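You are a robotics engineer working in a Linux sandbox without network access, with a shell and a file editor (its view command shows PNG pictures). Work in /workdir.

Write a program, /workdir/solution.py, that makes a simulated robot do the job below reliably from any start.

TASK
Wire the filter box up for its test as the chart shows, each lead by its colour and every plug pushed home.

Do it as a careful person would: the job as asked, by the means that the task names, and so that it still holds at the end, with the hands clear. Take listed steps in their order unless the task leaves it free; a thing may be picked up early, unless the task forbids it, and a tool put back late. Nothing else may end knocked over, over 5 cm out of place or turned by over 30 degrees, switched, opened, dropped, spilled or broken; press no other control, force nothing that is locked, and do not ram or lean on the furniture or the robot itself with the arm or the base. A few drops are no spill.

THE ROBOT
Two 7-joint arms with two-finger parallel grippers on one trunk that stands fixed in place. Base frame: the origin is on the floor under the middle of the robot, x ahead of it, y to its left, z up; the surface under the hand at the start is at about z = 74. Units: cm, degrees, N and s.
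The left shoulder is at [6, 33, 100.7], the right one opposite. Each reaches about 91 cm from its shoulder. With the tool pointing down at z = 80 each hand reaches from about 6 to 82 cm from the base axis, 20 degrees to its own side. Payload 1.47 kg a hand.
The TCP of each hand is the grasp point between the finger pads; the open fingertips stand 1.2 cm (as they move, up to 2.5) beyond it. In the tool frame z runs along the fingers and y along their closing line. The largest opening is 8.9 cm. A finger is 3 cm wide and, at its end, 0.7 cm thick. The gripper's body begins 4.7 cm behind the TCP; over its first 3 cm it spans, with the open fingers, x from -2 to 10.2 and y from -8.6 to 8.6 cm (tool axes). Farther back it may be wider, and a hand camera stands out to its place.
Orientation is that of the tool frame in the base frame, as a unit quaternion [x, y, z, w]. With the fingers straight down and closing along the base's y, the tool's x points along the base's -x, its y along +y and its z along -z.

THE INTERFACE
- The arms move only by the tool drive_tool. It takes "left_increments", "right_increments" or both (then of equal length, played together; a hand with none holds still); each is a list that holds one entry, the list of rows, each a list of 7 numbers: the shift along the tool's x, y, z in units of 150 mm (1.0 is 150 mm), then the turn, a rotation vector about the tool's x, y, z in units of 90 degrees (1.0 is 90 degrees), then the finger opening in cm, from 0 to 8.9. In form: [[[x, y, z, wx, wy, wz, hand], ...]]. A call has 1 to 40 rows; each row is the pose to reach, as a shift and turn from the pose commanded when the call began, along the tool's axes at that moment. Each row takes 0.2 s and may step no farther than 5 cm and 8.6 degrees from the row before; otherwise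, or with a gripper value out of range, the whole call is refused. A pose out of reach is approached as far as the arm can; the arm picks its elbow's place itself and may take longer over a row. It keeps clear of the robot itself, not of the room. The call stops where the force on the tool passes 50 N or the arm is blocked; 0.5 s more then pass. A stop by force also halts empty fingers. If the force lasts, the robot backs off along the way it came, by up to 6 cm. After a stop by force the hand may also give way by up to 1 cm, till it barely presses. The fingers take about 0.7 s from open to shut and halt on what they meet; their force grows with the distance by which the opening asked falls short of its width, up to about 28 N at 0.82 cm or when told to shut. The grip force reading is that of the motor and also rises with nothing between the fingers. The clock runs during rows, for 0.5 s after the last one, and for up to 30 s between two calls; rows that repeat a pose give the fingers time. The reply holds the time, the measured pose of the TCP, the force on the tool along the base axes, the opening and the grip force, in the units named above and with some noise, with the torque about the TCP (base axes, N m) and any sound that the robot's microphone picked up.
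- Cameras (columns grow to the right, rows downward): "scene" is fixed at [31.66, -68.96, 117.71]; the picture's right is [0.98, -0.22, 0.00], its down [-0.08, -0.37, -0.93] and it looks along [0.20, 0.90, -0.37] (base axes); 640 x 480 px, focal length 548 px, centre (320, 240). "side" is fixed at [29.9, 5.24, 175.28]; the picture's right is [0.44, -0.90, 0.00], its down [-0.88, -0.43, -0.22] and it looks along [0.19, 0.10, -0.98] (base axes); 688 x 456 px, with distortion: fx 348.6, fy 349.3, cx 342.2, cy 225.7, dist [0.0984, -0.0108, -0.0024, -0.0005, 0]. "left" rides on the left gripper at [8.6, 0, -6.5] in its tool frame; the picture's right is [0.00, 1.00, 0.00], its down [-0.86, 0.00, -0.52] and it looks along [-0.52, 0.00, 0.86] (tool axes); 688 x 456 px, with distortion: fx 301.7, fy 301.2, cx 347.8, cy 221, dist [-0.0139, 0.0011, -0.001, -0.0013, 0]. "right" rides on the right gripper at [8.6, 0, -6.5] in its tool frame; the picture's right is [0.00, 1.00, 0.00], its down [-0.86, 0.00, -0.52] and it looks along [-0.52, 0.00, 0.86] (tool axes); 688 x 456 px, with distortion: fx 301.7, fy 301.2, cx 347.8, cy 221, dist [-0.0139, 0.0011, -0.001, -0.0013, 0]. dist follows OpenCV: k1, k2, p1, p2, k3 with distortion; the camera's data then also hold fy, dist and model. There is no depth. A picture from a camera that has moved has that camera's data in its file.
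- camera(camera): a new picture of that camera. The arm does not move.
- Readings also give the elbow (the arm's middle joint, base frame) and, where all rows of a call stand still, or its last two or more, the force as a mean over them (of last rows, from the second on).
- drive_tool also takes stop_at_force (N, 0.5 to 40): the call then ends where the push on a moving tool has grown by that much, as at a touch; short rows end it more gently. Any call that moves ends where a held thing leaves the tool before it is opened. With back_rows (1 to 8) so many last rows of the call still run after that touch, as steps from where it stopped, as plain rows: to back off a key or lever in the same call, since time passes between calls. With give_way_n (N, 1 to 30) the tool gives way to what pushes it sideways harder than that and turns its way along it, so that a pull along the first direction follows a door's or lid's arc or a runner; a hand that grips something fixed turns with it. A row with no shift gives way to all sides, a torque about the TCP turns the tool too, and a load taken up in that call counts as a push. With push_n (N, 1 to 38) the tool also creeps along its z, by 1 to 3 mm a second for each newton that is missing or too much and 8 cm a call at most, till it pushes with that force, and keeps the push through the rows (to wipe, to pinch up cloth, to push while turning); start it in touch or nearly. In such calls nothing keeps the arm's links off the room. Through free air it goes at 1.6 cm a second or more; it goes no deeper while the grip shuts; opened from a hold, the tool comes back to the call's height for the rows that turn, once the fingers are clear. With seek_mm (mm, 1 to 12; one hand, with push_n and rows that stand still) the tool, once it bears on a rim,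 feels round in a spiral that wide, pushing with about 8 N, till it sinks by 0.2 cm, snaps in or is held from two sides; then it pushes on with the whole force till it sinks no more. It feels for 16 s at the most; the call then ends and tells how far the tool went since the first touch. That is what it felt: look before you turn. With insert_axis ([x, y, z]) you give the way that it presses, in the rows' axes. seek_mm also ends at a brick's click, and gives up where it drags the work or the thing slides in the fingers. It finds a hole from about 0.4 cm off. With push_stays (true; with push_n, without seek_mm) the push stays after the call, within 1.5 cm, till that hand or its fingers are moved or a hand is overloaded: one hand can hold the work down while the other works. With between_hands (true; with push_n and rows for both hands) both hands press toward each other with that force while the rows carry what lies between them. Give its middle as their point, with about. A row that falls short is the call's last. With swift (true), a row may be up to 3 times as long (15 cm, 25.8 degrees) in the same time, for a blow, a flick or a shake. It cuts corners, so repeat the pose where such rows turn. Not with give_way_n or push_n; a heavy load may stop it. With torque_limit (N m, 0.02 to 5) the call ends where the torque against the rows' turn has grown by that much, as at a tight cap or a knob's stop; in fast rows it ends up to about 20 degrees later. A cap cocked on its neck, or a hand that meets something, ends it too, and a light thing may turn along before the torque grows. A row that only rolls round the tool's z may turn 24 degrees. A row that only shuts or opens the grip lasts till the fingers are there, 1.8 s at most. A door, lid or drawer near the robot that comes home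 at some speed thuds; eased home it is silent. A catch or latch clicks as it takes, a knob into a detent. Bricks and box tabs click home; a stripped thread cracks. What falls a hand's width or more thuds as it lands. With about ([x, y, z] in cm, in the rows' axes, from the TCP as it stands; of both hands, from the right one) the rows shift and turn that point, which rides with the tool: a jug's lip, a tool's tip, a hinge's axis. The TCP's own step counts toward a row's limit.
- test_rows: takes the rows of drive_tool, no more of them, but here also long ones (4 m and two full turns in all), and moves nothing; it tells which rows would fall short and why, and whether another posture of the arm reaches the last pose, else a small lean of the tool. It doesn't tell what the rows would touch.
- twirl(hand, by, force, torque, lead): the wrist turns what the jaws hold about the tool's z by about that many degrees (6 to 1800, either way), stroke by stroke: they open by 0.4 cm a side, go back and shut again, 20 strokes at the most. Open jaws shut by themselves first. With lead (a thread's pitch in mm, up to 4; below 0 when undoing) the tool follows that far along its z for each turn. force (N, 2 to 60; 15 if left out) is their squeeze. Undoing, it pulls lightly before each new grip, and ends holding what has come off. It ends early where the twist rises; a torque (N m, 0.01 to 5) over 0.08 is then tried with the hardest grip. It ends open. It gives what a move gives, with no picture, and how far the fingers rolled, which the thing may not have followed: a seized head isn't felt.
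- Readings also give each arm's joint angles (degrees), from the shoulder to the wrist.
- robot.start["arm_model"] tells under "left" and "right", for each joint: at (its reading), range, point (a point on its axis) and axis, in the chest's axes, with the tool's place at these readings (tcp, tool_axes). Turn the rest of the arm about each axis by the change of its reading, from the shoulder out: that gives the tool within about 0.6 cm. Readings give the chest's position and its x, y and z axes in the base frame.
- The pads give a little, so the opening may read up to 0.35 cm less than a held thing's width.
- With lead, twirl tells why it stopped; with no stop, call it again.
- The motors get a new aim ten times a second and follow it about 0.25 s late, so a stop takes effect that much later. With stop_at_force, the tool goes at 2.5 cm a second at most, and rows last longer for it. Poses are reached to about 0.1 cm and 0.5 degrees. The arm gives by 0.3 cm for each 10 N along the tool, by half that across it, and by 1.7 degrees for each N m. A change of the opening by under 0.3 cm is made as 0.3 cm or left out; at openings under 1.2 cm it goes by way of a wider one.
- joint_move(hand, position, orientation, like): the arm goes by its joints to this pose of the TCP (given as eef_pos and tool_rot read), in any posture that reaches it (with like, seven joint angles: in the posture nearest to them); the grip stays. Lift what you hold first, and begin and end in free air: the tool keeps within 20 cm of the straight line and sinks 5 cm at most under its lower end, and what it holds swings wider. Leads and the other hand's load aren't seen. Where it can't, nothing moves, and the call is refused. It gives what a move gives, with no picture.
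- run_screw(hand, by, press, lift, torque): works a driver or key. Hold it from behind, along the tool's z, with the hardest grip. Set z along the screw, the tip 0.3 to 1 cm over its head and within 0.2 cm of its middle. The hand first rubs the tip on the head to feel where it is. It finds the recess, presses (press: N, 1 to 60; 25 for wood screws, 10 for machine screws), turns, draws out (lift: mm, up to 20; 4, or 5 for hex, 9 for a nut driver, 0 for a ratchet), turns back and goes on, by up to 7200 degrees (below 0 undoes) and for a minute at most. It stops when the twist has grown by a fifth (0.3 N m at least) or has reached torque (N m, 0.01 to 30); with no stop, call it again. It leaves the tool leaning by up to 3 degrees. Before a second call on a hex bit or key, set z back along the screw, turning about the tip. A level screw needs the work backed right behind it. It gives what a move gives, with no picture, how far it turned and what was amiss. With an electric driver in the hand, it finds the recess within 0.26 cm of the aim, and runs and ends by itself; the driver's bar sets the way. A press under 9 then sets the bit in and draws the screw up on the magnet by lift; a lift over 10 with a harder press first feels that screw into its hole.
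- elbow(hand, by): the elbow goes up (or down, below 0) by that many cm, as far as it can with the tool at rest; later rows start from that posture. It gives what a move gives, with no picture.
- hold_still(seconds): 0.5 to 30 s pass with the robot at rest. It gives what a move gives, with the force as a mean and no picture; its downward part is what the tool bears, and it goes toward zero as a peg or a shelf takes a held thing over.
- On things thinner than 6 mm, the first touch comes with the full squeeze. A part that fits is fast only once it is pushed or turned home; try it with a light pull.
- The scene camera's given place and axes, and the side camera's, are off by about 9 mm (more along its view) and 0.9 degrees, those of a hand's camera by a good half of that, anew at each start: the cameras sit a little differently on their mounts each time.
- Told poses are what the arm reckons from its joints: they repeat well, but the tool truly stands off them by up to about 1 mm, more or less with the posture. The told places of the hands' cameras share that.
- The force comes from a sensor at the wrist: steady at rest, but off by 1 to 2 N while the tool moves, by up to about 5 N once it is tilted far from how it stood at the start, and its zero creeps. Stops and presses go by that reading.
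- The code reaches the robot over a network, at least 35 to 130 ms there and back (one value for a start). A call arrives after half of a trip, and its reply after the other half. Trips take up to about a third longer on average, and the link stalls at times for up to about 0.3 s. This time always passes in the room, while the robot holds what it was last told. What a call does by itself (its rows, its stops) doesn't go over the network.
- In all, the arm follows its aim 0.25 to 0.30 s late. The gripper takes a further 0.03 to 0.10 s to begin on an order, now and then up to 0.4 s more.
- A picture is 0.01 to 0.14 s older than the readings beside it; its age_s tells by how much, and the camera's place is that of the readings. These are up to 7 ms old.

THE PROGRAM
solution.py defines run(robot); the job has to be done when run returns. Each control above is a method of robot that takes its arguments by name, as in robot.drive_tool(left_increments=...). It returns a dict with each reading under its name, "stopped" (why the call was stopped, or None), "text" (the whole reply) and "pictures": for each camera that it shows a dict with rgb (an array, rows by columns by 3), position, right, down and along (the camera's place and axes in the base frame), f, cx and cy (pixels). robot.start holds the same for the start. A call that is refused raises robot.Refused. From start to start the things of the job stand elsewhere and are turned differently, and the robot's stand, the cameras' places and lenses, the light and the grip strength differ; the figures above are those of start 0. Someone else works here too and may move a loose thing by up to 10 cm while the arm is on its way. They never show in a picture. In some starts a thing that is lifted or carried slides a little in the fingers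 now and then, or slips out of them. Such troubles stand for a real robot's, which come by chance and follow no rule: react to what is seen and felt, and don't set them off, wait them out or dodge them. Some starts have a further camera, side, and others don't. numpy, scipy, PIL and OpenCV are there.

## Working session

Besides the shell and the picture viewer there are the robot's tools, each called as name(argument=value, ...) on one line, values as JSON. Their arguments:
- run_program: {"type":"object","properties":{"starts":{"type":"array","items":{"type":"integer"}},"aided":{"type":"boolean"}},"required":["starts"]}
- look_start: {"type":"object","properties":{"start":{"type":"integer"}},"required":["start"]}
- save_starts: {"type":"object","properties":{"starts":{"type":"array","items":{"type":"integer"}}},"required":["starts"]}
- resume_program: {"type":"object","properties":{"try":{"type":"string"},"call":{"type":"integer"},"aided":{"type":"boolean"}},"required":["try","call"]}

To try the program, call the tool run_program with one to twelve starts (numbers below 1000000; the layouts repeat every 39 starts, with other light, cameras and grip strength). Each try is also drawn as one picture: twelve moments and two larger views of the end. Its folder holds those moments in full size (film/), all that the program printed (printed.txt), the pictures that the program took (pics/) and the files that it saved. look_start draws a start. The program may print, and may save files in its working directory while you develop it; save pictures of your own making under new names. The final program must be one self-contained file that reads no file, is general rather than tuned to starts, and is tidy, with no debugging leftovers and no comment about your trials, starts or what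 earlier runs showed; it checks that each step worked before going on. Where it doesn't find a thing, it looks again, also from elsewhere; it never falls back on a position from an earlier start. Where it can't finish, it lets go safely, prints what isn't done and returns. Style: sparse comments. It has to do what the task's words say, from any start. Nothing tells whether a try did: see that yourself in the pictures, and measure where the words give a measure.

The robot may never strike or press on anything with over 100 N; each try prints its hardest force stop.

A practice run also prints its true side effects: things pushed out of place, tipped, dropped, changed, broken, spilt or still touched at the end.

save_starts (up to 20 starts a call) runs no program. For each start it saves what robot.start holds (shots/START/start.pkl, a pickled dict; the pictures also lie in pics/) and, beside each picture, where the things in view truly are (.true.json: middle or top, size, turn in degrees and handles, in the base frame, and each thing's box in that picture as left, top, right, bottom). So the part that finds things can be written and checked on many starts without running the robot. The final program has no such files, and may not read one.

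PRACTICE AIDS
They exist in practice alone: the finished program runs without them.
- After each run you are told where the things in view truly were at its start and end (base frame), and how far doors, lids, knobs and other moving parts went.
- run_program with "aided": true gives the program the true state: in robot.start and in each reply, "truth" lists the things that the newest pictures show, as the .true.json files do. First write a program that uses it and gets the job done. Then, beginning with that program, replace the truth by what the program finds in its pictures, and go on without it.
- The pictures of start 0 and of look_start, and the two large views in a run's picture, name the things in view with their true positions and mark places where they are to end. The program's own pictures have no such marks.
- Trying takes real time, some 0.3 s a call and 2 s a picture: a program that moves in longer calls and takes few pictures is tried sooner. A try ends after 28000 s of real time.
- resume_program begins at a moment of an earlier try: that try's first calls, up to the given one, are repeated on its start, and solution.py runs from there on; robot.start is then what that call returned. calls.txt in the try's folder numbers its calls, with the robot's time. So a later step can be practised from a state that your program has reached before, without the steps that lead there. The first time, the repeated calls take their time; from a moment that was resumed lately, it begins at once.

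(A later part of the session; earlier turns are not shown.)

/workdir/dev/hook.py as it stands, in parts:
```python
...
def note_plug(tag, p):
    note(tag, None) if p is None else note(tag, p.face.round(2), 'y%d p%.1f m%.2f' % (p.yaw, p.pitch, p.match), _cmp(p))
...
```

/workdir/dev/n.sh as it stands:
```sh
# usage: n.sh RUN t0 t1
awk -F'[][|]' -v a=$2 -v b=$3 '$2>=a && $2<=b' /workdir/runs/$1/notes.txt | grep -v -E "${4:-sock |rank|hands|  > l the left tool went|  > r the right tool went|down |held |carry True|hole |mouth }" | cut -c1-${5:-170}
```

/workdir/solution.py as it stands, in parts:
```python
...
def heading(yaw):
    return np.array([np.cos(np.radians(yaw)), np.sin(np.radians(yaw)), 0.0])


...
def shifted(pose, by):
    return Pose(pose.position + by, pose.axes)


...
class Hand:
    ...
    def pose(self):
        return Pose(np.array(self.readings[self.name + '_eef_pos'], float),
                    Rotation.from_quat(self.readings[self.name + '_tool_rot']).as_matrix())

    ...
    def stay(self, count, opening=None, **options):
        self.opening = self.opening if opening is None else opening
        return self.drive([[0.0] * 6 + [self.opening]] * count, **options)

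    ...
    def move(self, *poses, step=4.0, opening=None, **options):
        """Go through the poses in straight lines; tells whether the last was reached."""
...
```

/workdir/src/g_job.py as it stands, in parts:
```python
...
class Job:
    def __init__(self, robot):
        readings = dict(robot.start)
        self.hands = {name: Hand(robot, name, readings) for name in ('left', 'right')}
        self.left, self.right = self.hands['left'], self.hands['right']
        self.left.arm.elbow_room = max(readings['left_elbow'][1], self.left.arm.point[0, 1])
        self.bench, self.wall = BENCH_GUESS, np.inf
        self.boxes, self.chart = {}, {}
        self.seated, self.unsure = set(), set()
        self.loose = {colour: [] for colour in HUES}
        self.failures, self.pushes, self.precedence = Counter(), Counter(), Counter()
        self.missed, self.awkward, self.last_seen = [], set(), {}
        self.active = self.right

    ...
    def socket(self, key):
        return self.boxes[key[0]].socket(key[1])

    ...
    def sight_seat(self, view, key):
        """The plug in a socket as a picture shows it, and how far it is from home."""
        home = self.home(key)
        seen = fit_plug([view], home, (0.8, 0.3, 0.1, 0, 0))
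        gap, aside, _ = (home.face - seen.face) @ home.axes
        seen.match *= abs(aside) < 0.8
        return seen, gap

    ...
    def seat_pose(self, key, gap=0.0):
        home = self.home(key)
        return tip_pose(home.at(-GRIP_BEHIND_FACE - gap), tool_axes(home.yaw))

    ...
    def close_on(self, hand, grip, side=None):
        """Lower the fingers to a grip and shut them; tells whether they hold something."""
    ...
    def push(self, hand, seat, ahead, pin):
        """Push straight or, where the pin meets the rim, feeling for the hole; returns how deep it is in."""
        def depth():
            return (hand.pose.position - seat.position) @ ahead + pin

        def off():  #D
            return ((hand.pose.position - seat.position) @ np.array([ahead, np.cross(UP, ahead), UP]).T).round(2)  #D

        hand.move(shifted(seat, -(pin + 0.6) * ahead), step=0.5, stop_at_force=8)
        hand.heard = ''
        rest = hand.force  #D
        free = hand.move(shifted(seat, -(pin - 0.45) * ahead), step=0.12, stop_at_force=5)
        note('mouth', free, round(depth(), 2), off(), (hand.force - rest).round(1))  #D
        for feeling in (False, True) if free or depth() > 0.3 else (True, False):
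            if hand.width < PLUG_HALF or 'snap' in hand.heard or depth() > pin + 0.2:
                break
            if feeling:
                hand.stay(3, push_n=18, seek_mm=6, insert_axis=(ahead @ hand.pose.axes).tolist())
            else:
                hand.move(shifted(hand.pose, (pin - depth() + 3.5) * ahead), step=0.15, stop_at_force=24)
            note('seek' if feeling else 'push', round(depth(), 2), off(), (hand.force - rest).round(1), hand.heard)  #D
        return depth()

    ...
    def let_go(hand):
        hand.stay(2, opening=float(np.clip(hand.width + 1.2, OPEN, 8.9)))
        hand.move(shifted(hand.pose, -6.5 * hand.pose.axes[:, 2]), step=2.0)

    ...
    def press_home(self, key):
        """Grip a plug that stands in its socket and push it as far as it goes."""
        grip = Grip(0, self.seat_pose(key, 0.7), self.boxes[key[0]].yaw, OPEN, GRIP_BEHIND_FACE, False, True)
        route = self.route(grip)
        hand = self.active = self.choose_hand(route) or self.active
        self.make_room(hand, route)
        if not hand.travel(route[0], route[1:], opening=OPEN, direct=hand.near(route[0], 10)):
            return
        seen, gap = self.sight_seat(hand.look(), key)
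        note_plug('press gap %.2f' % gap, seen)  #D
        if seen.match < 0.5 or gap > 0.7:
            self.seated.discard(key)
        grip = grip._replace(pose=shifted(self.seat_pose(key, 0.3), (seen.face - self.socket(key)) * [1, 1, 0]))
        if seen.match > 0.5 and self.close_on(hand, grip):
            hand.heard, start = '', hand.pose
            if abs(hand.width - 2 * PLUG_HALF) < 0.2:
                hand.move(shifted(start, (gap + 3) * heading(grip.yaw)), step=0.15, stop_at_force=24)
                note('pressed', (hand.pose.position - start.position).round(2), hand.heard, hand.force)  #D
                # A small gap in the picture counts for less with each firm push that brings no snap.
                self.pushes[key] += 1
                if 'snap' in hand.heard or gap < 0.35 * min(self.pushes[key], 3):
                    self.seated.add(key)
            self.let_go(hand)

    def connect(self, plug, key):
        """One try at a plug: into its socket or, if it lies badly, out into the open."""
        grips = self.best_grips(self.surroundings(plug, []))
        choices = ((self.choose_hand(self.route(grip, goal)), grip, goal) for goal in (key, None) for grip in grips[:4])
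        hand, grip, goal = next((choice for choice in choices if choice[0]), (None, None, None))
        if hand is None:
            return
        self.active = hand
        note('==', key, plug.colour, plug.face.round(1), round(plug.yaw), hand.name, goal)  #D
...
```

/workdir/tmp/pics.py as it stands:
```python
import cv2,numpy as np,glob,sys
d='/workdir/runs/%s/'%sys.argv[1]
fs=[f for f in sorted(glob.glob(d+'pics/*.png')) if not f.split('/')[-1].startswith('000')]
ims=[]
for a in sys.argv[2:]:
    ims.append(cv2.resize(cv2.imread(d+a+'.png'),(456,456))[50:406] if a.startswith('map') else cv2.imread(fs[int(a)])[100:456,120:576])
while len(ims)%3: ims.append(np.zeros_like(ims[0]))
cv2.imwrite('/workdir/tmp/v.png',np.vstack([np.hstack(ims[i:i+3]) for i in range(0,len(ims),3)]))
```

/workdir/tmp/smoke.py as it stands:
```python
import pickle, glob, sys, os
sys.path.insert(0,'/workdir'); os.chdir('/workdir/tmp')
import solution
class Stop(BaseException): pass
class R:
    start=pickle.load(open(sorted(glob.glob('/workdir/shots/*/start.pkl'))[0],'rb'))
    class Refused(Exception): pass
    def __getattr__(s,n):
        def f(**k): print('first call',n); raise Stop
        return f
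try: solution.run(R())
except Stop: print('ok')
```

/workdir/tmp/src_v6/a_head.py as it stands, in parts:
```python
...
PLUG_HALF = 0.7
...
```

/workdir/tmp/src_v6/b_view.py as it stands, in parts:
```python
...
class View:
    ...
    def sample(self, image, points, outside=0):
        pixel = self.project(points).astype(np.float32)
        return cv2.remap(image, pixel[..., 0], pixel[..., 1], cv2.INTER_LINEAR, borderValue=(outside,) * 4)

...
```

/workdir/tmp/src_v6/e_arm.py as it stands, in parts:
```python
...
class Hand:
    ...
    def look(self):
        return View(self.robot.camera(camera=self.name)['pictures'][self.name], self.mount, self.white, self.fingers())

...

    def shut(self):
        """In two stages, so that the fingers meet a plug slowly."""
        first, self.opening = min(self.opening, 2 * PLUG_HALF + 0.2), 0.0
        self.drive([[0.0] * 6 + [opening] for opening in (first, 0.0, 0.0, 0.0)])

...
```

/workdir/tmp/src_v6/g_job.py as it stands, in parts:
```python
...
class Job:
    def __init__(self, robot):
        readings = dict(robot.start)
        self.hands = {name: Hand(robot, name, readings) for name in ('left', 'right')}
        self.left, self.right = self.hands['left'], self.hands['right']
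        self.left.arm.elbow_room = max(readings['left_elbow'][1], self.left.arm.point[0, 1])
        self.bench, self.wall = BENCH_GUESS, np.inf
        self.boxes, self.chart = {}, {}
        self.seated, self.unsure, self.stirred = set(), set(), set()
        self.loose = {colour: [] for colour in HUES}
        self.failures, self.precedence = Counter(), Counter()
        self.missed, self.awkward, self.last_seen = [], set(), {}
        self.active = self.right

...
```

run_program(starts=[3002,3003,3004,3005,3006,3007])

```text
start 3002: the program ran to its end; ended at 607 s after 323 calls; force stops 0; side effects: none; picture: runs/038_start3002/film.png
truly, at the start (base frame, cm): red lead middle [33.8, 24.1, 74.5]; red plug middle [44.9, 30.4, 74.7], turned -76.0 degrees; red plug middle [46.4, 23.5, 74.7], turned -80.0 degrees; yellow lead middle [31.4, 16.8, 74.3]; yellow plug middle [43.3, 12.0, 74.7], turned -124.0 degrees; yellow plug middle [39.0, 6.3, 74.7], turned -128.0 degrees; green lead middle [33.1, -3.1, 74.3]; green plug middle [45.9, -4.8, 74.7], turned -114.0 degrees; green plug middle [43.0, -11.4, 74.7], turned -114.0 degrees; blue lead middle [34.6, -31.0, 74.3]; blue plug middle [42.8, -21.1, 74.7], turned -55.0 degrees; blue plug middle [46.9, -27.0, 74.7], turned -55.0 degrees; oscilloscope middle [57.5, -4.0, 80.7], turned -90.0 degrees; filter box middle [58.0, 14.0, 77.7], turned -90.0 degrees; power unit middle [58.0, 26.5, 78.2], turned -90.0 degrees; signal generator middle [57.5, -22.5, 78.7], turned -90.0 degrees
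truly, at the end (base frame, cm): red lead middle [38.7, 22.2, 76.1]; red plug middle [50.6, 26.5, 78.2], turned -90.0 degrees; red plug middle [50.7, 18.8, 78.2], turned -90.0 degrees; yellow lead middle [38.9, 8.1, 76.0]; yellow plug middle [50.9, 14.0, 78.2], turned -90.0 degrees; yellow plug middle [50.9, 1.6, 78.2], turned -90.0 degrees; green lead middle [40.8, -4.7, 76.2]; green plug middle [50.9, 9.2, 78.2], turned -90.0 degrees; green plug middle [50.9, -18.5, 78.2], turned -90.0 degrees; blue lead middle [39.0, -17.4, 76.1]; blue plug middle [50.9, -9.6, 78.2], turned -90.0 degrees; blue plug middle [50.8, -25.4, 78.2], turned -90.0 degrees; signal generator middle [57.6, -22.5, 78.7], turned -90.0 degrees; filter box middle [58.1, 14.0, 77.7], turned -90.0 degrees; oscilloscope middle [57.6, -4.0, 80.7], turned -90.0 degrees; power unit middle [58.0, 26.5, 78.2], turned -90.0 degrees
END {'==': 12, 'press gap': 10, 'lost box': 2, 'BOX MOVED': 1, 'seek': 1, 'left in': 2}

start 3003: the program ran to its end; ended at 689 s after 379 calls; force stops 0; side effects: none; picture: runs/038_start3003/film.png
truly, at the start (base frame, cm): red lead middle [44.4, 28.3, 74.3]; red plug middle [54.9, 35.5, 74.7], turned -72.0 degrees; red plug middle [57.1, 28.6, 74.7], turned -72.0 degrees; yellow lead middle [40.6, 13.1, 74.3]; yellow plug middle [51.0, 20.8, 74.7], turned -70.0 degrees; yellow plug middle [53.5, 14.1, 74.7], turned -70.0 degrees; green lead middle [39.4, 0.6, 74.3]; green plug middle [51.7, 4.2, 74.7], turned -90.0 degrees; green plug middle [51.7, -3.0, 74.7], turned -90.0 degrees; blue lead middle [32.0, -18.0, 74.2]; blue plug middle [41.3, -9.1, 74.7], turned -63.0 degrees; blue plug middle [44.7, -15.5, 74.7], turned -63.0 degrees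; signal generator middle [67.5, -12.5, 78.7], turned -90.0 degrees; oscilloscope middle [67.6, 6.0, 80.7], turned -90.0 degrees; power unit middle [66.3, 37.5, 78.2], turned -82.0 degrees; filter box middle [68.0, 24.0, 77.7], turned -90.0 degrees
truly, at the end (base frame, cm): red lead middle [48.1, 31.1, 76.1]; red plug middle [59.1, 36.5, 78.2], turned -83.0 degrees; red plug middle [60.7, 28.8, 78.2], turned -90.0 degrees; yellow lead middle [48.9, 18.0, 76.0]; yellow plug middle [60.9, 24.0, 78.2], turned -90.0 degrees; yellow plug middle [60.9, 11.6, 78.2], turned -90.0 degrees; green lead middle [50.7, 5.3, 76.5]; green plug middle [60.9, 19.2, 78.2], turned -90.0 degrees; green plug middle [60.9, -8.5, 78.2], turned -91.0 degrees; blue lead middle [49.1, -7.6, 76.0]; blue plug middle [60.8, 0.4, 78.2], turned -90.0 degrees; blue plug middle [60.9, -15.5, 78.2], turned -90.0 degrees; power unit middle [66.5, 37.5, 78.2], turned -82.0 degrees; signal generator middle [67.6, -12.5, 78.7], turned -90.0 degrees; filter box middle [68.1, 24.0, 77.7], turned -90.0 degrees; oscilloscope middle [67.6, 6.0, 80.7], turned -90.0 degrees
END {'==': 12, 'drag ': 1, 'press gap': 11, 'no hole': 1, 'regrip': 1, 'lost box': 3, 'BOX MOVED': 1, 'seek': 1, 'left in': 2}

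start 3004: the program ran to its end; ended at 668 s after 379 calls; force stops 0; side effects: none; picture: runs/038_start3004/film.png
truly, at the start (base frame, cm): red lead middle [44.2, 27.0, 74.3]; red plug middle [56.5, 30.2, 74.7], turned -92.0 degrees; red plug middle [56.2, 23.0, 74.7], turned -92.0 degrees; yellow lead middle [43.5, 17.0, 74.3]; yellow plug middle [56.1, 19.5, 74.7], turned -95.0 degrees; yellow plug middle [55.5, 12.3, 74.7], turned -95.0 degrees; green lead middle [36.0, -3.0, 74.3]; green plug middle [45.7, 5.6, 74.7], turned -64.0 degrees; green plug middle [48.7, -0.9, 74.7], turned -67.0 degrees; blue lead middle [37.2, -12.4, 74.4]; blue plug middle [49.8, -15.5, 74.7], turned -120.0 degrees; blue plug middle [46.1, -21.7, 74.7], turned -120.0 degrees; signal generator middle [67.5, -17.5, 78.7], turned -90.0 degrees; oscilloscope middle [67.5, 1.0, 80.7], turned -90.0 degrees; power unit middle [68.0, 31.5, 78.2], turned -90.0 degrees
truly, at the end (base frame, cm): red lead middle [48.7, 28.0, 76.2]; red plug middle [60.6, 31.5, 78.3], turned -90.0 degrees; red plug middle [60.7, 23.8, 78.2], turned -90.0 degrees; yellow lead middle [48.8, 12.9, 76.0]; yellow plug middle [60.9, 19.0, 78.2], turned -90.0 degrees; yellow plug middle [60.8, 6.6, 78.2], turned -90.0 degrees; green lead middle [50.7, 0.4, 76.5]; green plug middle [60.9, 14.2, 78.2], turned -90.0 degrees; green plug middle [60.9, -13.4, 78.2], turned -90.0 degrees; blue lead middle [49.0, -12.4, 76.0]; blue plug middle [60.8, -4.6, 78.2], turned -90.0 degrees; blue plug middle [60.8, -20.4, 78.2], turned -90.0 degrees; signal generator middle [67.6, -17.5, 78.7], turned -90.0 degrees; filter box middle [68.1, 19.0, 77.7], turned -90.0 degrees; oscilloscope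 middle [67.6, 1.0, 80.7], turned -90.0 degrees; power unit middle [68.0, 31.5, 78.2], turned -90.0 degrees
END {'==': 12, 'drag ': 1, 'press gap': 9, 'put back': 1, 'regrip': 1, 'lost box': 1, 'BOX MOVED': 1, 'seek': 1, 'left in': 1}

start 3005: the program ran to its end; ended at 642 s after 358 calls; force stops 0; side effects: none; picture: runs/038_start3005/film.png
truly, at the start (base frame, cm): red lead middle [34.4, 35.1, 74.3]; red plug middle [43.1, 44.3, 74.7], turned -60.0 degrees; red plug middle [46.6, 38.0, 74.7], turned -60.0 degrees; yellow lead middle [26.6, 23.7, 74.3]; yellow plug middle [39.0, 25.2, 74.7], turned -95.0 degrees; yellow plug middle [38.8, 20.5, 74.7], turned -96.0 degrees; green lead middle [31.7, -2.5, 74.4]; green plug middle [42.6, 4.5, 74.7], turned -73.0 degrees; green plug middle [44.6, -2.3, 74.7], turned -75.0 degrees; blue lead middle [33.4, -10.0, 74.4]; blue plug middle [45.8, -9.0, 74.7], turned -100.0 degrees; blue plug middle [45.4, -15.4, 74.7], turned -101.0 degrees; oscilloscope middle [57.6, 6.0, 80.7], turned -90.0 degrees; power unit middle [58.0, 36.5, 78.2], turned -90.0 degrees; signal generator middle [57.5, -12.5, 78.7], turned -90.0 degrees; filter box middle [58.0, 24.0, 77.7], turned -90.0 degrees
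truly, at the end (base frame, cm): red lead middle [38.7, 32.9, 76.1]; red plug middle [50.6, 36.5, 78.2], turned -90.0 degrees; red plug middle [50.7, 28.8, 78.2], turned -90.0 degrees; yellow lead middle [38.9, 18.1, 76.0]; yellow plug middle [50.9, 24.0, 78.2], turned -90.0 degrees; yellow plug middle [50.8, 11.6, 78.2], turned -90.0 degrees; green lead middle [40.7, 5.3, 76.5]; green plug middle [50.9, 19.2, 78.2], turned -90.0 degrees; green plug middle [50.9, -8.5, 78.2], turned -90.0 degrees; blue lead middle [39.1, -7.4, 76.0]; blue plug middle [50.8, 0.4, 78.2], turned -90.0 degrees; blue plug middle [50.9, -15.5, 78.2], turned -90.0 degrees; signal generator middle [57.6, -12.5, 78.7], turned -90.0 degrees; filter box middle [58.1, 24.0, 77.7], turned -90.0 degrees; oscilloscope middle [57.6, 6.0, 80.7], turned -90.0 degrees; power unit middle [58.0, 36.5, 78.2], turned -90.0 degrees
END {'==': 13, 'drag ': 1, 'press gap': 10, 'regrip': 1, 'lost box': 1, 'BOX MOVED': 1, 'seek': 2, 'left in': 2}

start 3006: the program ran to its end; ended at 704 s after 396 calls; force stops 0; side effects: none; picture: runs/038_start3006/film.png
truly, at the start (base frame, cm): red lead middle [32.2, 21.9, 74.3]; red plug middle [44.4, 18.5, 74.7], turned -122.0 degrees; red plug middle [40.6, 12.4, 74.7], turned -122.0 degrees; yellow lead middle [33.7, -6.3, 74.3]; yellow plug middle [45.0, -0.3, 74.7], turned -77.0 degrees; yellow plug middle [46.6, -7.3, 74.7], turned -77.0 degrees; green lead middle [31.2, -16.5, 74.3]; green plug middle [44.1, -14.9, 74.7], turned -99.0 degrees; green plug middle [42.7, -22.0, 74.7], turned -101.0 degrees; blue lead middle [30.4, -30.0, 74.3]; blue plug middle [43.1, -27.5, 74.7], turned -95.0 degrees; blue plug middle [42.4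, -34.7, 74.7], turned -95.0 degrees; power unit middle [57.2, 18.5, 78.2], turned -79.0 degrees; filter box middle [58.0, 4.0, 77.7], turned -90.0 degrees; oscilloscope middle [57.5, -14.0, 80.7], turned -90.0 degrees; signal generator middle [56.7, -33.5, 78.7], turned -91.0 degrees
truly, at the end (base frame, cm): red lead middle [38.2, 11.6, 75.9]; red plug middle [49.9, 17.1, 78.2], turned -79.0 degrees; red plug middle [50.2, 8.7, 78.1], turned -89.0 degrees; yellow lead middle [38.9, -2.4, 75.9]; yellow plug middle [50.9, 4.0, 78.2], turned -90.0 degrees; yellow plug middle [50.8, -8.4, 78.2], turned -90.0 degrees; green lead middle [40.6, -15.0, 76.1]; green plug middle [50.9, -0.8, 78.2], turned -90.0 degrees; green plug middle [50.0, -29.4, 78.2], turned -91.0 degrees; blue lead middle [38.6, -27.6, 76.0]; blue plug middle [50.9, -19.6, 78.2], turned -90.0 degrees; blue plug middle [49.9, -36.4, 78.2], turned -91.0 degrees; signal generator middle [56.7, -33.5, 78.7], turned -91.0 degrees; filter box middle [58.1, 4.0, 77.7], turned -90.0 degrees; oscilloscope middle [57.6, -14.0, 80.7], turned -90.0 degrees; power unit middle [57.2, 18.5, 78.2], turned -79.0 degrees
END {'==': 13, 'press gap': 11, 'no hole': 1, 'lost box': 1, 'BOX MOVED': 1, 'draw out': 1, 'drawn': 1, 'left in': 2}

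start 3007: the program ran to its end; ended at 776 s after 414 calls; force stops 0; side effects: none; picture: runs/038_start3007/film.png
truly, at the start (base frame, cm): red lead middle [25.5, 11.8, 74.4]; red plug middle [38.5, 11.1, 74.7], turned -110.0 degrees; red plug middle [35.4, 4.5, 74.7], turned -106.0 degrees; yellow lead middle [33.5, 5.7, 74.3]; yellow plug middle [46.4, 6.8, 74.7], turned -101.0 degrees; yellow plug middle [45.0, -0.3, 74.7], turned -101.0 degrees; green lead middle [29.0, -12.4, 74.3]; green plug middle [39.9, -5.4, 74.7], turned -74.0 degrees; green plug middle [41.9, -12.3, 74.7], turned -74.0 degrees; blue lead middle [26.8, -22.6, 74.3]; blue plug middle [39.7, -21.3, 74.7], turned -101.0 degrees; blue plug middle [38.3, -28.4, 74.7], turned -101.0 degrees; power unit middle [58.0, 21.5, 78.2], turned -90.0 degrees; filter box middle [58.0, 9.0, 77.7], turned -90.0 degrees; oscilloscope middle [57.5, -9.0, 80.7], turned -90.0 degrees; signal generator middle [57.5, -27.5, 78.7], turned -90.0 degrees
truly, at the end (base frame, cm): red lead middle [38.7, 17.9, 76.1]; red plug middle [50.6, 21.5, 78.2], turned -90.0 degrees; red plug middle [50.7, 13.8, 78.2], turned -90.0 degrees; yellow lead middle [38.9, 2.4, 76.0]; yellow plug middle [50.9, 9.0, 78.2], turned -90.0 degrees; yellow plug middle [50.8, -3.4, 78.2], turned -90.0 degrees; green lead middle [40.7, -9.7, 76.5]; green plug middle [50.9, 4.2, 78.2], turned -90.0 degrees; green plug middle [50.9, -23.5, 78.2], turned -90.0 degrees; blue lead middle [39.0, -22.6, 76.0]; blue plug middle [50.8, -14.6, 78.2], turned -90.0 degrees; blue plug middle [50.9, -30.5, 78.2], turned -90.0 degrees; signal generator middle [57.6, -27.5, 78.7], turned -90.0 degrees; filter box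 middle [58.1, 9.0, 77.7], turned -90.0 degrees; oscilloscope middle [57.6, -9.0, 80.7], turned -90.0 degrees; power unit middle [58.0, 21.5, 78.2], turned -90.0 degrees
END {'==': 12, 'drag ': 3, 'press gap': 9, 'no hole': 1, 'put back': 1, 'regrip': 3, 'lost box': 2, 'BOX MOVED': 1, 'seek': 4, 'left in': 1}
```

```bash
cd /workdir; bash dev/n.sh 038_start3006 0 800 'loose|rank|hands|travel|hover|held|carry|found|down' 190 | grep -n -E "FAULT|red|9V|press|left in|mouth|push|seek|>" | cut -c1-200 | tail -70; echo; for s in 2 3 4 5 7; do echo == $s; grep -E "weak|left in|press" runs/038_start300$s/notes.txt | grep -v "pressed \[[- ]*0.0[0-9 ]" | grep -B1 -E "weak|snap|left in" | cut -c1-150; done
```

```text
11:[87|20] mouth False 0.35 [-1.05 -0.01 -0.07] [-0.1  0.3 -0.1]
12:[91|20] push 1.53 [ 0.13  0.01 -0.03] [-1.   0.4 -0.4] heard: snap
13:[100|21] FAULT plug [-6.3   5.62  0.  ]
16:[115|23] == ('filter', '9V') red [41.8 11.7 74.8] -31 left ('filter', '9V')
20:[146|26] FAULT weak 0.43 
21:[146|26] left in ('filter', '9V')
22:[154|26] NOT YET ('filter', '9V')
23:[166|28] press gap 0.59 [51.34  8.84 78.2 ] y0 p0.0 m0.92 
24:[175|28] pressed [ 0.4   0.03 -0.12]  [-0.5 -0.4  0.3]
25:[181|29] sock ('filter', '9V') False m0.88 gap 0.45 aside 0.03
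26:[184|30] press gap 0.40 [51.52  8.83 78.19] y0 p0.0 m0.93 
27:[194|30] pressed [ 0.2   0.01 -0.17]  [-0.2 -0.5  0.2]
28:[199|31] FAULT box supply [ 2.66 -0.41  0.  ]
29:[199|31] == ('supply', '9V') red [46.2 18.5 74.8] -1 left ('supply', '9V')
33:[223|35] lost box supply ['9V'] [51.17 17.35 78.26]
36:[223|35] high look ['9V']
38:[228|35]   > l heard: thud
39:[229|35] FAULT drop [44.79 14.85 85.31] 0.0
40:[235|35] NOT YET ('supply', '9V')
41:[237|36] == ('supply', '9V') red [49.9 18.1 74.8] 13 left ('supply', '9V')
45:[259|39] mouth True 0.26 [-0.74 -0.02 -0.05] [-2.9 -1.1  0.2]
46:[262|39] push 1.16 [ 0.16 -0.05 -0.06] [-1.8  0.2  0.1] heard: snap
49:[276|41] FAULT grip [-0.6 -2.5  0. ]
55:[318|45] mouth True 0.29 [-1.11  0.01 -0.08] [-3.   0.2 -0.4]
56:[321|45] push 1.5 [ 0.1  -0.01 -0.08] [ 2.  0. -2.] heard: snap
62:[361|51] mouth True 0.35 [-1.05 -0.02 -0.08] [-2.3 -0.9 -1.4]
63:[364|51] push 1.63 [ 0.23 -0.01 -0.11] [-1.5 -0.4  0.3] heard: snap
67:[392|54] FAULT drop [ 43.72 -36.39  83.18] 0.0
73:[427|58] FAULT weak 0.83 
74:[427|58] left in ('filter', 'OUT')
76:[440|60] press gap 0.48 [51.46  3.99 78.18] y0 p0.0 m0.93 
77:[450|60] pressed [ 0.65 -0.02  0.03] heard: snap [-2.1  1.1  2.1]
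82:[486|64] mouth True 0.42 [-0.98 -0.02 -0.1 ] [-1.8  0.9 -0.4]
83:[489|64] push 1.61 [ 0.21 -0.05 -0.11] [ 2.1  1.3 -1.8] heard: snap
94:[569|74] mouth True 0.26 [-1.14  0.03 -0.01] [-4.   0.5  1.3]
95:[572|74] push 1.32 [-0.08  0.02 -0.02] [-4.8  0.8  2.3] heard: snap
96:[583|76] press gap -0.05 [ 51.2  -36.41  78.24] y0 p0.0 m0.84 
97:[592|76] pressed [ 0.05  0.03 -0.03]  [-0.5  0.5  0.1]
98:[596|77] press gap -0.10 [ 51.33 -29.41  78.2 ] y0 p0.0 m0.83 
99:[605|77] pressed [ 0.03  0.   -0.04]  [-1.2 -0.2  0. ]
100:[613|78] press gap -0.05 [ 52.2  -19.64  78.18] y0 p0.0 m0.87 
101:[622|78] pressed [ 0.02 -0.02 -0.01]  [-0.9  0.  -0.3]
102:[627|79] press gap -0.03 [52.14 -8.43 78.2 ] y0 p0.0 m0.87 
103:[636|79] pressed [ 0.03  0.02 -0.02]  [-2.  -0.3  2. ]
104:[639|80] press gap -0.00 [52.16 -0.86 78.16] y0 p0.0 m0.92 
105:[648|80] pressed [0.06 0.02 0.04]  [-2.4  0.4  0.4]
106:[659|81] press gap 0.08 [52.07  3.95 78.19] y0 p0.0 m0.93 
107:[668|81] pressed [ 0.05 -0.01  0.  ]  [-1.4 -0.2  0.8]
108:[672|82] press gap 0.65 [51.49  8.69 78.2 ] y0 p0.0 m0.93 
109:[681|82] pressed [ 0.19  0.01 -0.1 ]  [ 0.7 -0.5  0.2]
110:[685|83] press gap -0.01 [51.32 17.36 78.22] y10 p0.0 m0.88 
111:[694|83] pressed [0.03 0.03 0.03]  [-0.8 -0.1  0.1]

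== 2
[187|31] FAULT weak 0.74 
[187|31] left in ('filter', 'OUT')
[200|33] press gap 0.63 [51.43 14.05 78.13] y0 p0.0 m0.94 
[210|33] pressed [ 0.67 -0.03  0.07] heard: snap [-3.5  0.6  2.4]
[280|41] FAULT weak 0.8 
[280|41] left in ('filter', 'IN')
[293|43] press gap 0.63 [51.43  9.2  78.15] y0 p0.0 m0.92 
[303|43] pressed [ 0.66 -0.04  0.05] heard: snap [ 0.1 -0.3  0.2]
== 3
[95|22] FAULT weak 0.88 
[95|22] left in ('generator', 'OUT')
[108|24] press gap 0.53 [61.49 -8.56 78.12] y0 p0.0 m0.94 
[117|24] pressed [0.74 0.07 0.03] heard: snap [-1.3  1.9 -0.1]
[501|67] FAULT weak 0.7 
[501|67] left in ('filter', 'IN')
--
[545|74] press gap 0.38 [61.65 19.09 78.08] y0 p0.0 m0.91 
[555|74] pressed [0.5  0.01 0.02] heard: snap [-4.1  0.6  0.5]
== 4
[89|20] FAULT weak 0.8 
[89|20] left in ('scope', 'TRIG')
[102|22] press gap 0.56 [61.43 -4.62 78.15] y0 p0.0 m0.93 
[111|22] pressed [0.68 0.02 0.07] heard: snap [-4.  -1.8  2. ]
[164|30] FAULT weak 0.25 
== 5
[167|29] FAULT weak 0.55 
[167|29] left in ('scope', 'CH A')
[179|31] press gap -0.92 [52.88 12.17 77.64] y0 p0.0 m0.07 
[329|50] FAULT weak 0.58 
[329|50] left in ('scope', 'CH A')
== 7
[209|35] FAULT weak 0.31 
[462|59] FAULT weak 0.83 
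[462|59] left in ('scope', 'CH A')
[475|61] press gap 0.51 [51.48 -3.44 78.2 ] y0 p0.0 m0.94 
[485|61] pressed [0.58 0.05 0.04] heard: snap [-0.3 -0.1 -0.2]
```

```bash
cd /workdir; bash dev/n.sh 038_start3006 115 200 'loose|rank|hands' 190; ls runs/038_start3006; grep -n -E " 1(6[0-9]|7[0-9]|8[0-9]|9[0-5])\.[0-9] s" runs/038_start3006/calls.txt | cut -c1-220 | head -40; head -3 runs/038_start3006/calls.txt | cut -c1-200; python tmp/pics.py 038_start3006 26 28 30 82
```

```text
[115|23] == ('filter', '9V') red [41.8 11.7 74.8] -31 left ('filter', '9V')
[115|23] travel left [40. 13. 85.] as is 27.5 best 4.5 [ -5.53 -29.36  32.19 145.63  26.99  48.16 145.64]
[125|24] hover [41.8  11.57 74.76] y-32 p0.0 m0.89 
[125|24] grip c0.3 turn -12 open 3.5 behind 1.9 screened 0 firm 1
[131|24] down [ 0.12  0.1  -0.02] [-0.6 -0.1  0. ]
[133|25] shut w1.40 [-1.75 -0.05  2.86] behind 1.79 [41.53 11.36 74.72] y-44 p-1.5 m0.84 
[141|25] carry True [-0.3 -0.2 -0.1] 1.4
[141|26] held [-0.01  0.1  -0.04] [46.94  8.92 78.25] y0 p0.0 m0.83 
[141|26] hole -0.14 0.02 score 0.90
[146|26] FAULT weak 0.43 
[146|26] left in ('filter', '9V')
[154|26] NOT YET ('filter', '9V')
[154|26] travel left [35. 12. 96.] as is 3.0 best 0.6 [  -4.14  -30.83   36.41  141.71   18.42   62.44 -159.75]
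[166|28] press gap 0.59 [51.34  8.84 78.2 ] y0 p0.0 m0.92 
[170|28] down [ 0.04 -0.1  -0.03] [-0.1 -0.6  0.1]
[175|28] pressed [ 0.4   0.03 -0.12]  [-0.5 -0.4  0.3]
[181|29] sock ('filter', '9V') False m0.88 gap 0.45 aside 0.03
[184|30] press gap 0.40 [51.52  8.83 78.19] y0 p0.0 m0.93 
[189|30] down [ 0.08 -0.11  0.08] [-0.7 -0.6  0.3]
[194|30] pressed [ 0.2   0.01 -0.17]  [-0.2 -0.5  0.2]
[199|31] FAULT box supply [ 2.66 -0.41  0.  ]
[199|31] == ('supply', '9V') red [46.2 18.5 74.8] -1 left ('supply', '9V')
[199|31] travel left [44. 19. 85.] as is 105.8 best 0.6 [  11.92  -22.37   10.95  144.23   -1.92   43.81 -157.15]
calls.txt
film
film.png
log.pkl
map70.png
notes.txt
pics
printed.txt
solution.py
102:102 161.3 s joint_move
103:103 162.4 s drive_tool
104:104 162.5 s camera
105:105 164.9 s drive_tool
106:106 166.0 s drive_tool
107:107 166.1 s camera
108:108 167.0 s drive_tool
109:109 170.5 s drive_tool
110:110 172.4 s drive_tool
111:111 175.3 s drive_tool
112:112 176.6 s drive_tool
113:113 178.1 s drive_tool
114:114 179.9 s drive_tool
115:115 181.1 s drive_tool
116:116 181.2 s camera
117:117 184.1 s drive_tool
118:118 184.9 s drive_tool
119:119 185.0 s camera
120:120 186.0 s drive_tool
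121:121 189.5 s drive_tool
122:122 191.4 s drive_tool
123:123 194.2 s drive_tool
124:124 195.4 s drive_tool
1 1.7 s drive_tool
2 1.8 s camera
3 4.2 s drive_tool
```

View /workdir/tmp/v.png

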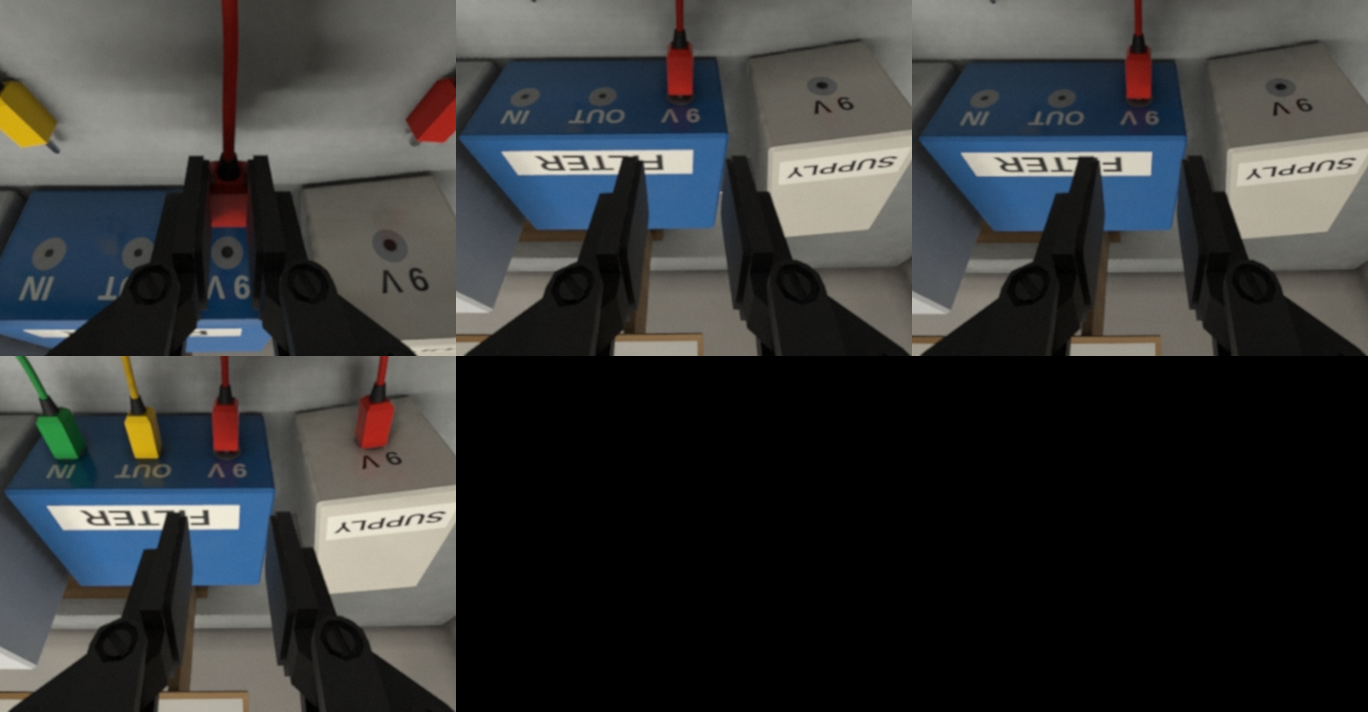

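```bash
cd /workdir; cat src/*.py > solution.py; cat >> solution.py <<'E'

def note(*a): pass
def trace(hand, reply): pass
np.set_printoptions(precision=2, suppress=True)
def run(robot):
    readings = dict(robot.start)
    class H(Hand):
        def __init__(s):
            s.robot, s.name, s.readings, s.side, s.opening, s.heard = robot, 'left', readings, 1, 0.0, ''
            s.arm = type('A', (), {'clear_steps': lambda self, j, p, k: len(p)})()
    h = H()
    def show(tag):
        r = robot.camera(camera='left')
        t = [(x['centre'], x.get('yaw'), x.get('tilt')) for x in r['truth'] if x['name'] == 'red plug' and x['centre'][2] > 77]
        print(tag, h.pose.position, h.force, h.readings['left_ft_torque'], h.width, h.readings['left_grasp_force'], t, h.heard, '|', [l[:150] for l in h.readings['text'].splitlines() if 'stop' in l or 'went' in l])
    show('start')
    h.move(shifted(h.pose, 3.6 * heading(0)), step=0.15, stop_at_force=24); show('push')
    h.stay(3, push_n=18, seek_mm=6, insert_axis=(heading(0) @ h.pose.axes).tolist()); show('seek')
    h.move(shifted(h.pose, 3.6 * heading(0)), step=0.15, stop_at_force=24); show('push')
E
```

```text
(no output)
```

resume_program(try="038_start3006", call=110, aided=true)

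```text
start 3006: the program ran to its end; ended at 191 s after 7 calls; force stops 0; side effects: rig red lead b is still touched; picture: runs/039_start3006/film.png
truly, at the start (base frame, cm): red lead middle [32.2, 21.9, 74.3]; red plug middle [44.4, 18.5, 74.7], turned -122.0 degrees; red plug middle [40.6, 12.4, 74.7], turned -122.0 degrees; yellow lead middle [33.7, -6.3, 74.3]; yellow plug middle [45.0, -0.3, 74.7], turned -77.0 degrees; yellow plug middle [46.6, -7.3, 74.7], turned -77.0 degrees; green lead middle [31.2, -16.5, 74.3]; green plug middle [44.1, -14.9, 74.7], turned -99.0 degrees; green plug middle [42.7, -22.0, 74.7], turned -101.0 degrees; blue lead middle [30.4, -30.0, 74.3]; blue plug middle [43.1, -27.5, 74.7], turned -95.0 degrees; blue plug middle [42.4, -34.7, 74.7], turned -95.0 degrees; power unit middle [57.2, 18.5, 78.2], turned -79.0 degrees; filter box middle [58.0, 4.0, 77.7], turned -90.0 degrees; oscilloscope middle [57.5, -14.0, 80.7], turned -90.0 degrees; signal generator middle [56.7, -33.5, 78.7], turned -91.0 degrees
truly, at the end (base frame, cm): red lead middle [36.1, 12.1, 75.2]; red plug middle [44.8, 18.5, 74.7], turned -92.0 degrees; red plug middle [50.6, 9.1, 78.2], turned -91.0 degrees; yellow lead middle [36.3, -7.4, 75.2]; yellow plug middle [45.1, -0.3, 74.7], turned -78.0 degrees; yellow plug middle [50.8, -8.4, 78.2], turned -90.0 degrees; green lead middle [31.2, -16.5, 74.3]; green plug middle [44.1, -14.9, 74.7], turned -99.0 degrees; green plug middle [42.7, -22.0, 74.7], turned -101.0 degrees; blue lead middle [30.4, -30.0, 74.3]; blue plug middle [43.1, -27.5, 74.7], turned -95.0 degrees; blue plug middle [42.4, -34.7, 74.7], turned -95.0 degrees; filter box middle [57.9, 4.1, 77.7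], turned -91.0 degrees; power unit middle [57.2, 18.5, 78.2], turned -79.0 degrees; signal generator middle [56.7, -33.5, 78.7], turned -91.0 degrees; oscilloscope middle [57.6, -14.0, 80.7], turned -90.0 degrees
start [48.56  8.76 80.55] [-0.4 -0.1  0.2] [0.06, -0.02, 0.03] 1.4 27.3 [([50.0, 8.8, 78.0], -90.0, 94)]  | []
push [48.92  8.8  80.46] [ 0.3 -0.9  0. ] [0.03, 0.12, 0.01] 1.4 27.6 [([50.2, 8.8, 78.0], -90.0, 96)]  | ["stopped in row 12 (left hand): the force on the tool changed by as much as was asked; the commanded pose now lies on the row's line, as far along as t"]
seek [49.46  9.13 80.8 ] [-1.2  0.1 -1.2] [0.05, -0.03, -0.01] 1.4 27.3 [([50.6, 9.1, 78.2], -91.0, 90)] heard: snap | ['the left tool went since the first touch: [0.56, 0.33, 0.33]', 'stopped in row 3 (left hand): it sank and bears again, or is held from two sides; the commanded pose is now the measured one']
push [49.52  9.11 80.76] [-2.5  0.6  0. ] [0.03, 0.02, -0.01] 1.4 28.2 [([50.6, 9.1, 78.2], -91.0, 90)] heard: snap | ["stopped in row 10 (left hand): the force on the tool changed by as much as was asked; the commanded pose now lies on the row's line, as far along as t"]
```

```bash
cd /workdir; python - <<'E'
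p='src/g_job.py'; s=open(p).read()
def rep(a,b,n=1):
    global s
    assert s.count(a)==n,(a,s.count(a)); s=s.replace(a,b)
rep("self.failures, self.pushes, self.precedence = Counter(), Counter(), Counter()","self.failures, self.precedence = Counter(), Counter()")
a=s.index("        seen, gap = self.sight_seat(hand.look(), key)\n        note_plug('press gap")
b=s.index("    def connect(self")
s=s[:a]+'''        seen, gap = self.sight_seat(hand.look(), key)
        note_plug('press gap %.2f' % gap, seen)  #D
        snapped = key in self.seated
        if seen.match < 0.5 or gap > 0.35:
            self.seated.discard(key)
        grip = grip._replace(pose=shifted(self.seat_pose(key, 0.3), (seen.face - self.socket(key)) * [1, 1, 0]))
        if seen.match > 0.5 and self.close_on(hand, grip):
            hand.heard, ahead = '', heading(grip.yaw)
            start = hand.pose  #D
            if abs(hand.width - 2 * PLUG_HALF) < 0.2:
                hand.move(shifted(hand.pose, (gap + 3) * ahead), step=0.15, stop_at_force=24)
                note('pressed', (hand.pose.position - start.position).round(2), hand.heard, hand.force)  #D
                if key not in self.seated and 'snap' not in hand.heard:
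                    # A plug that droops jams under a straight push.
                    hand.feel_in(ahead)
                    note('felt', (hand.pose.position - start.position).round(2), hand.heard, hand.force)  #D
                if snapped or 'snap' in hand.heard or gap < 0.2:
                    self.seated.add(key)
            self.let_go(hand)

'''+s[b:]
rep("hand.stay(3, push_n=18, seek_mm=6, insert_axis=(ahead @ hand.pose.axes).tolist())","hand.feel_in(ahead)")
open(p,'w').write(s)
p='src/e_arm.py'; s=open(p).read()
rep('''    def shut(self):''','''    def feel_in(self, ahead):
        self.stay(3, push_n=18, seek_mm=6, insert_axis=(ahead @ self.pose.axes).tolist())

    def shut(self):''')
open(p,'w').write(s)
E
sed -i "s/'left in'/'left in', 'felt'/" dev/hook.py; grep -n "left in" dev/hook.py | cut -c1-250
cat > dev/faults2.py <<'E'


# ---- injected faults: plugs left half in (development only)
import random as _rnd
_F = {}
_push0, _runF2 = Job.push, run
def _push1(self, hand, seat, ahead, pin):
    _F['pushes'] = _F.get('pushes', 0) + 1
    if _F['pushes'] in _F['weak'] or (pin < 1.2 and _F['pushes'] < 9):
        hand.move(shifted(seat, -(pin + 0.6) * ahead), step=0.5, stop_at_force=8)
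        hand.heard = ''
        hand.move(shifted(seat, -_F['rng'].uniform(0.1, 0.5) * ahead), step=0.12, stop_at_force=_F['rng'].uniform(6, 11))
        d = (hand.pose.position - seat.position) @ ahead + pin
        note('FAULT weak', round(d, 2), hand.heard)
        return d
    return _push0(self, hand, seat, ahead, pin)
Job.push = _push1
def run(robot):
    _F['rng'] = _rnd.Random(int(np.asarray(robot.start['pictures']['left']['rgb'], float).sum()))
    _F['weak'] = _F['rng'].sample(range(1, 9), 4)
    _runF2(robot)
E
bash dev/build.sh dev/faults2.py; python tmp/smoke.py 2>&1 | tail -3
```

```text
82:    _pk.dump(_L['pics'], open('log.pkl', 'wb')); print('END', {w: sum(w in l for l in _out) for w in ('==', 'drag ', 'part ', 'caught', 'left the tool', 'TRUTH moved', 'pop', 'press gap', 'no hole', 'put back', 'regrip', 'leant', 'blocked', 'swing
built
first call drive_tool
ok
```

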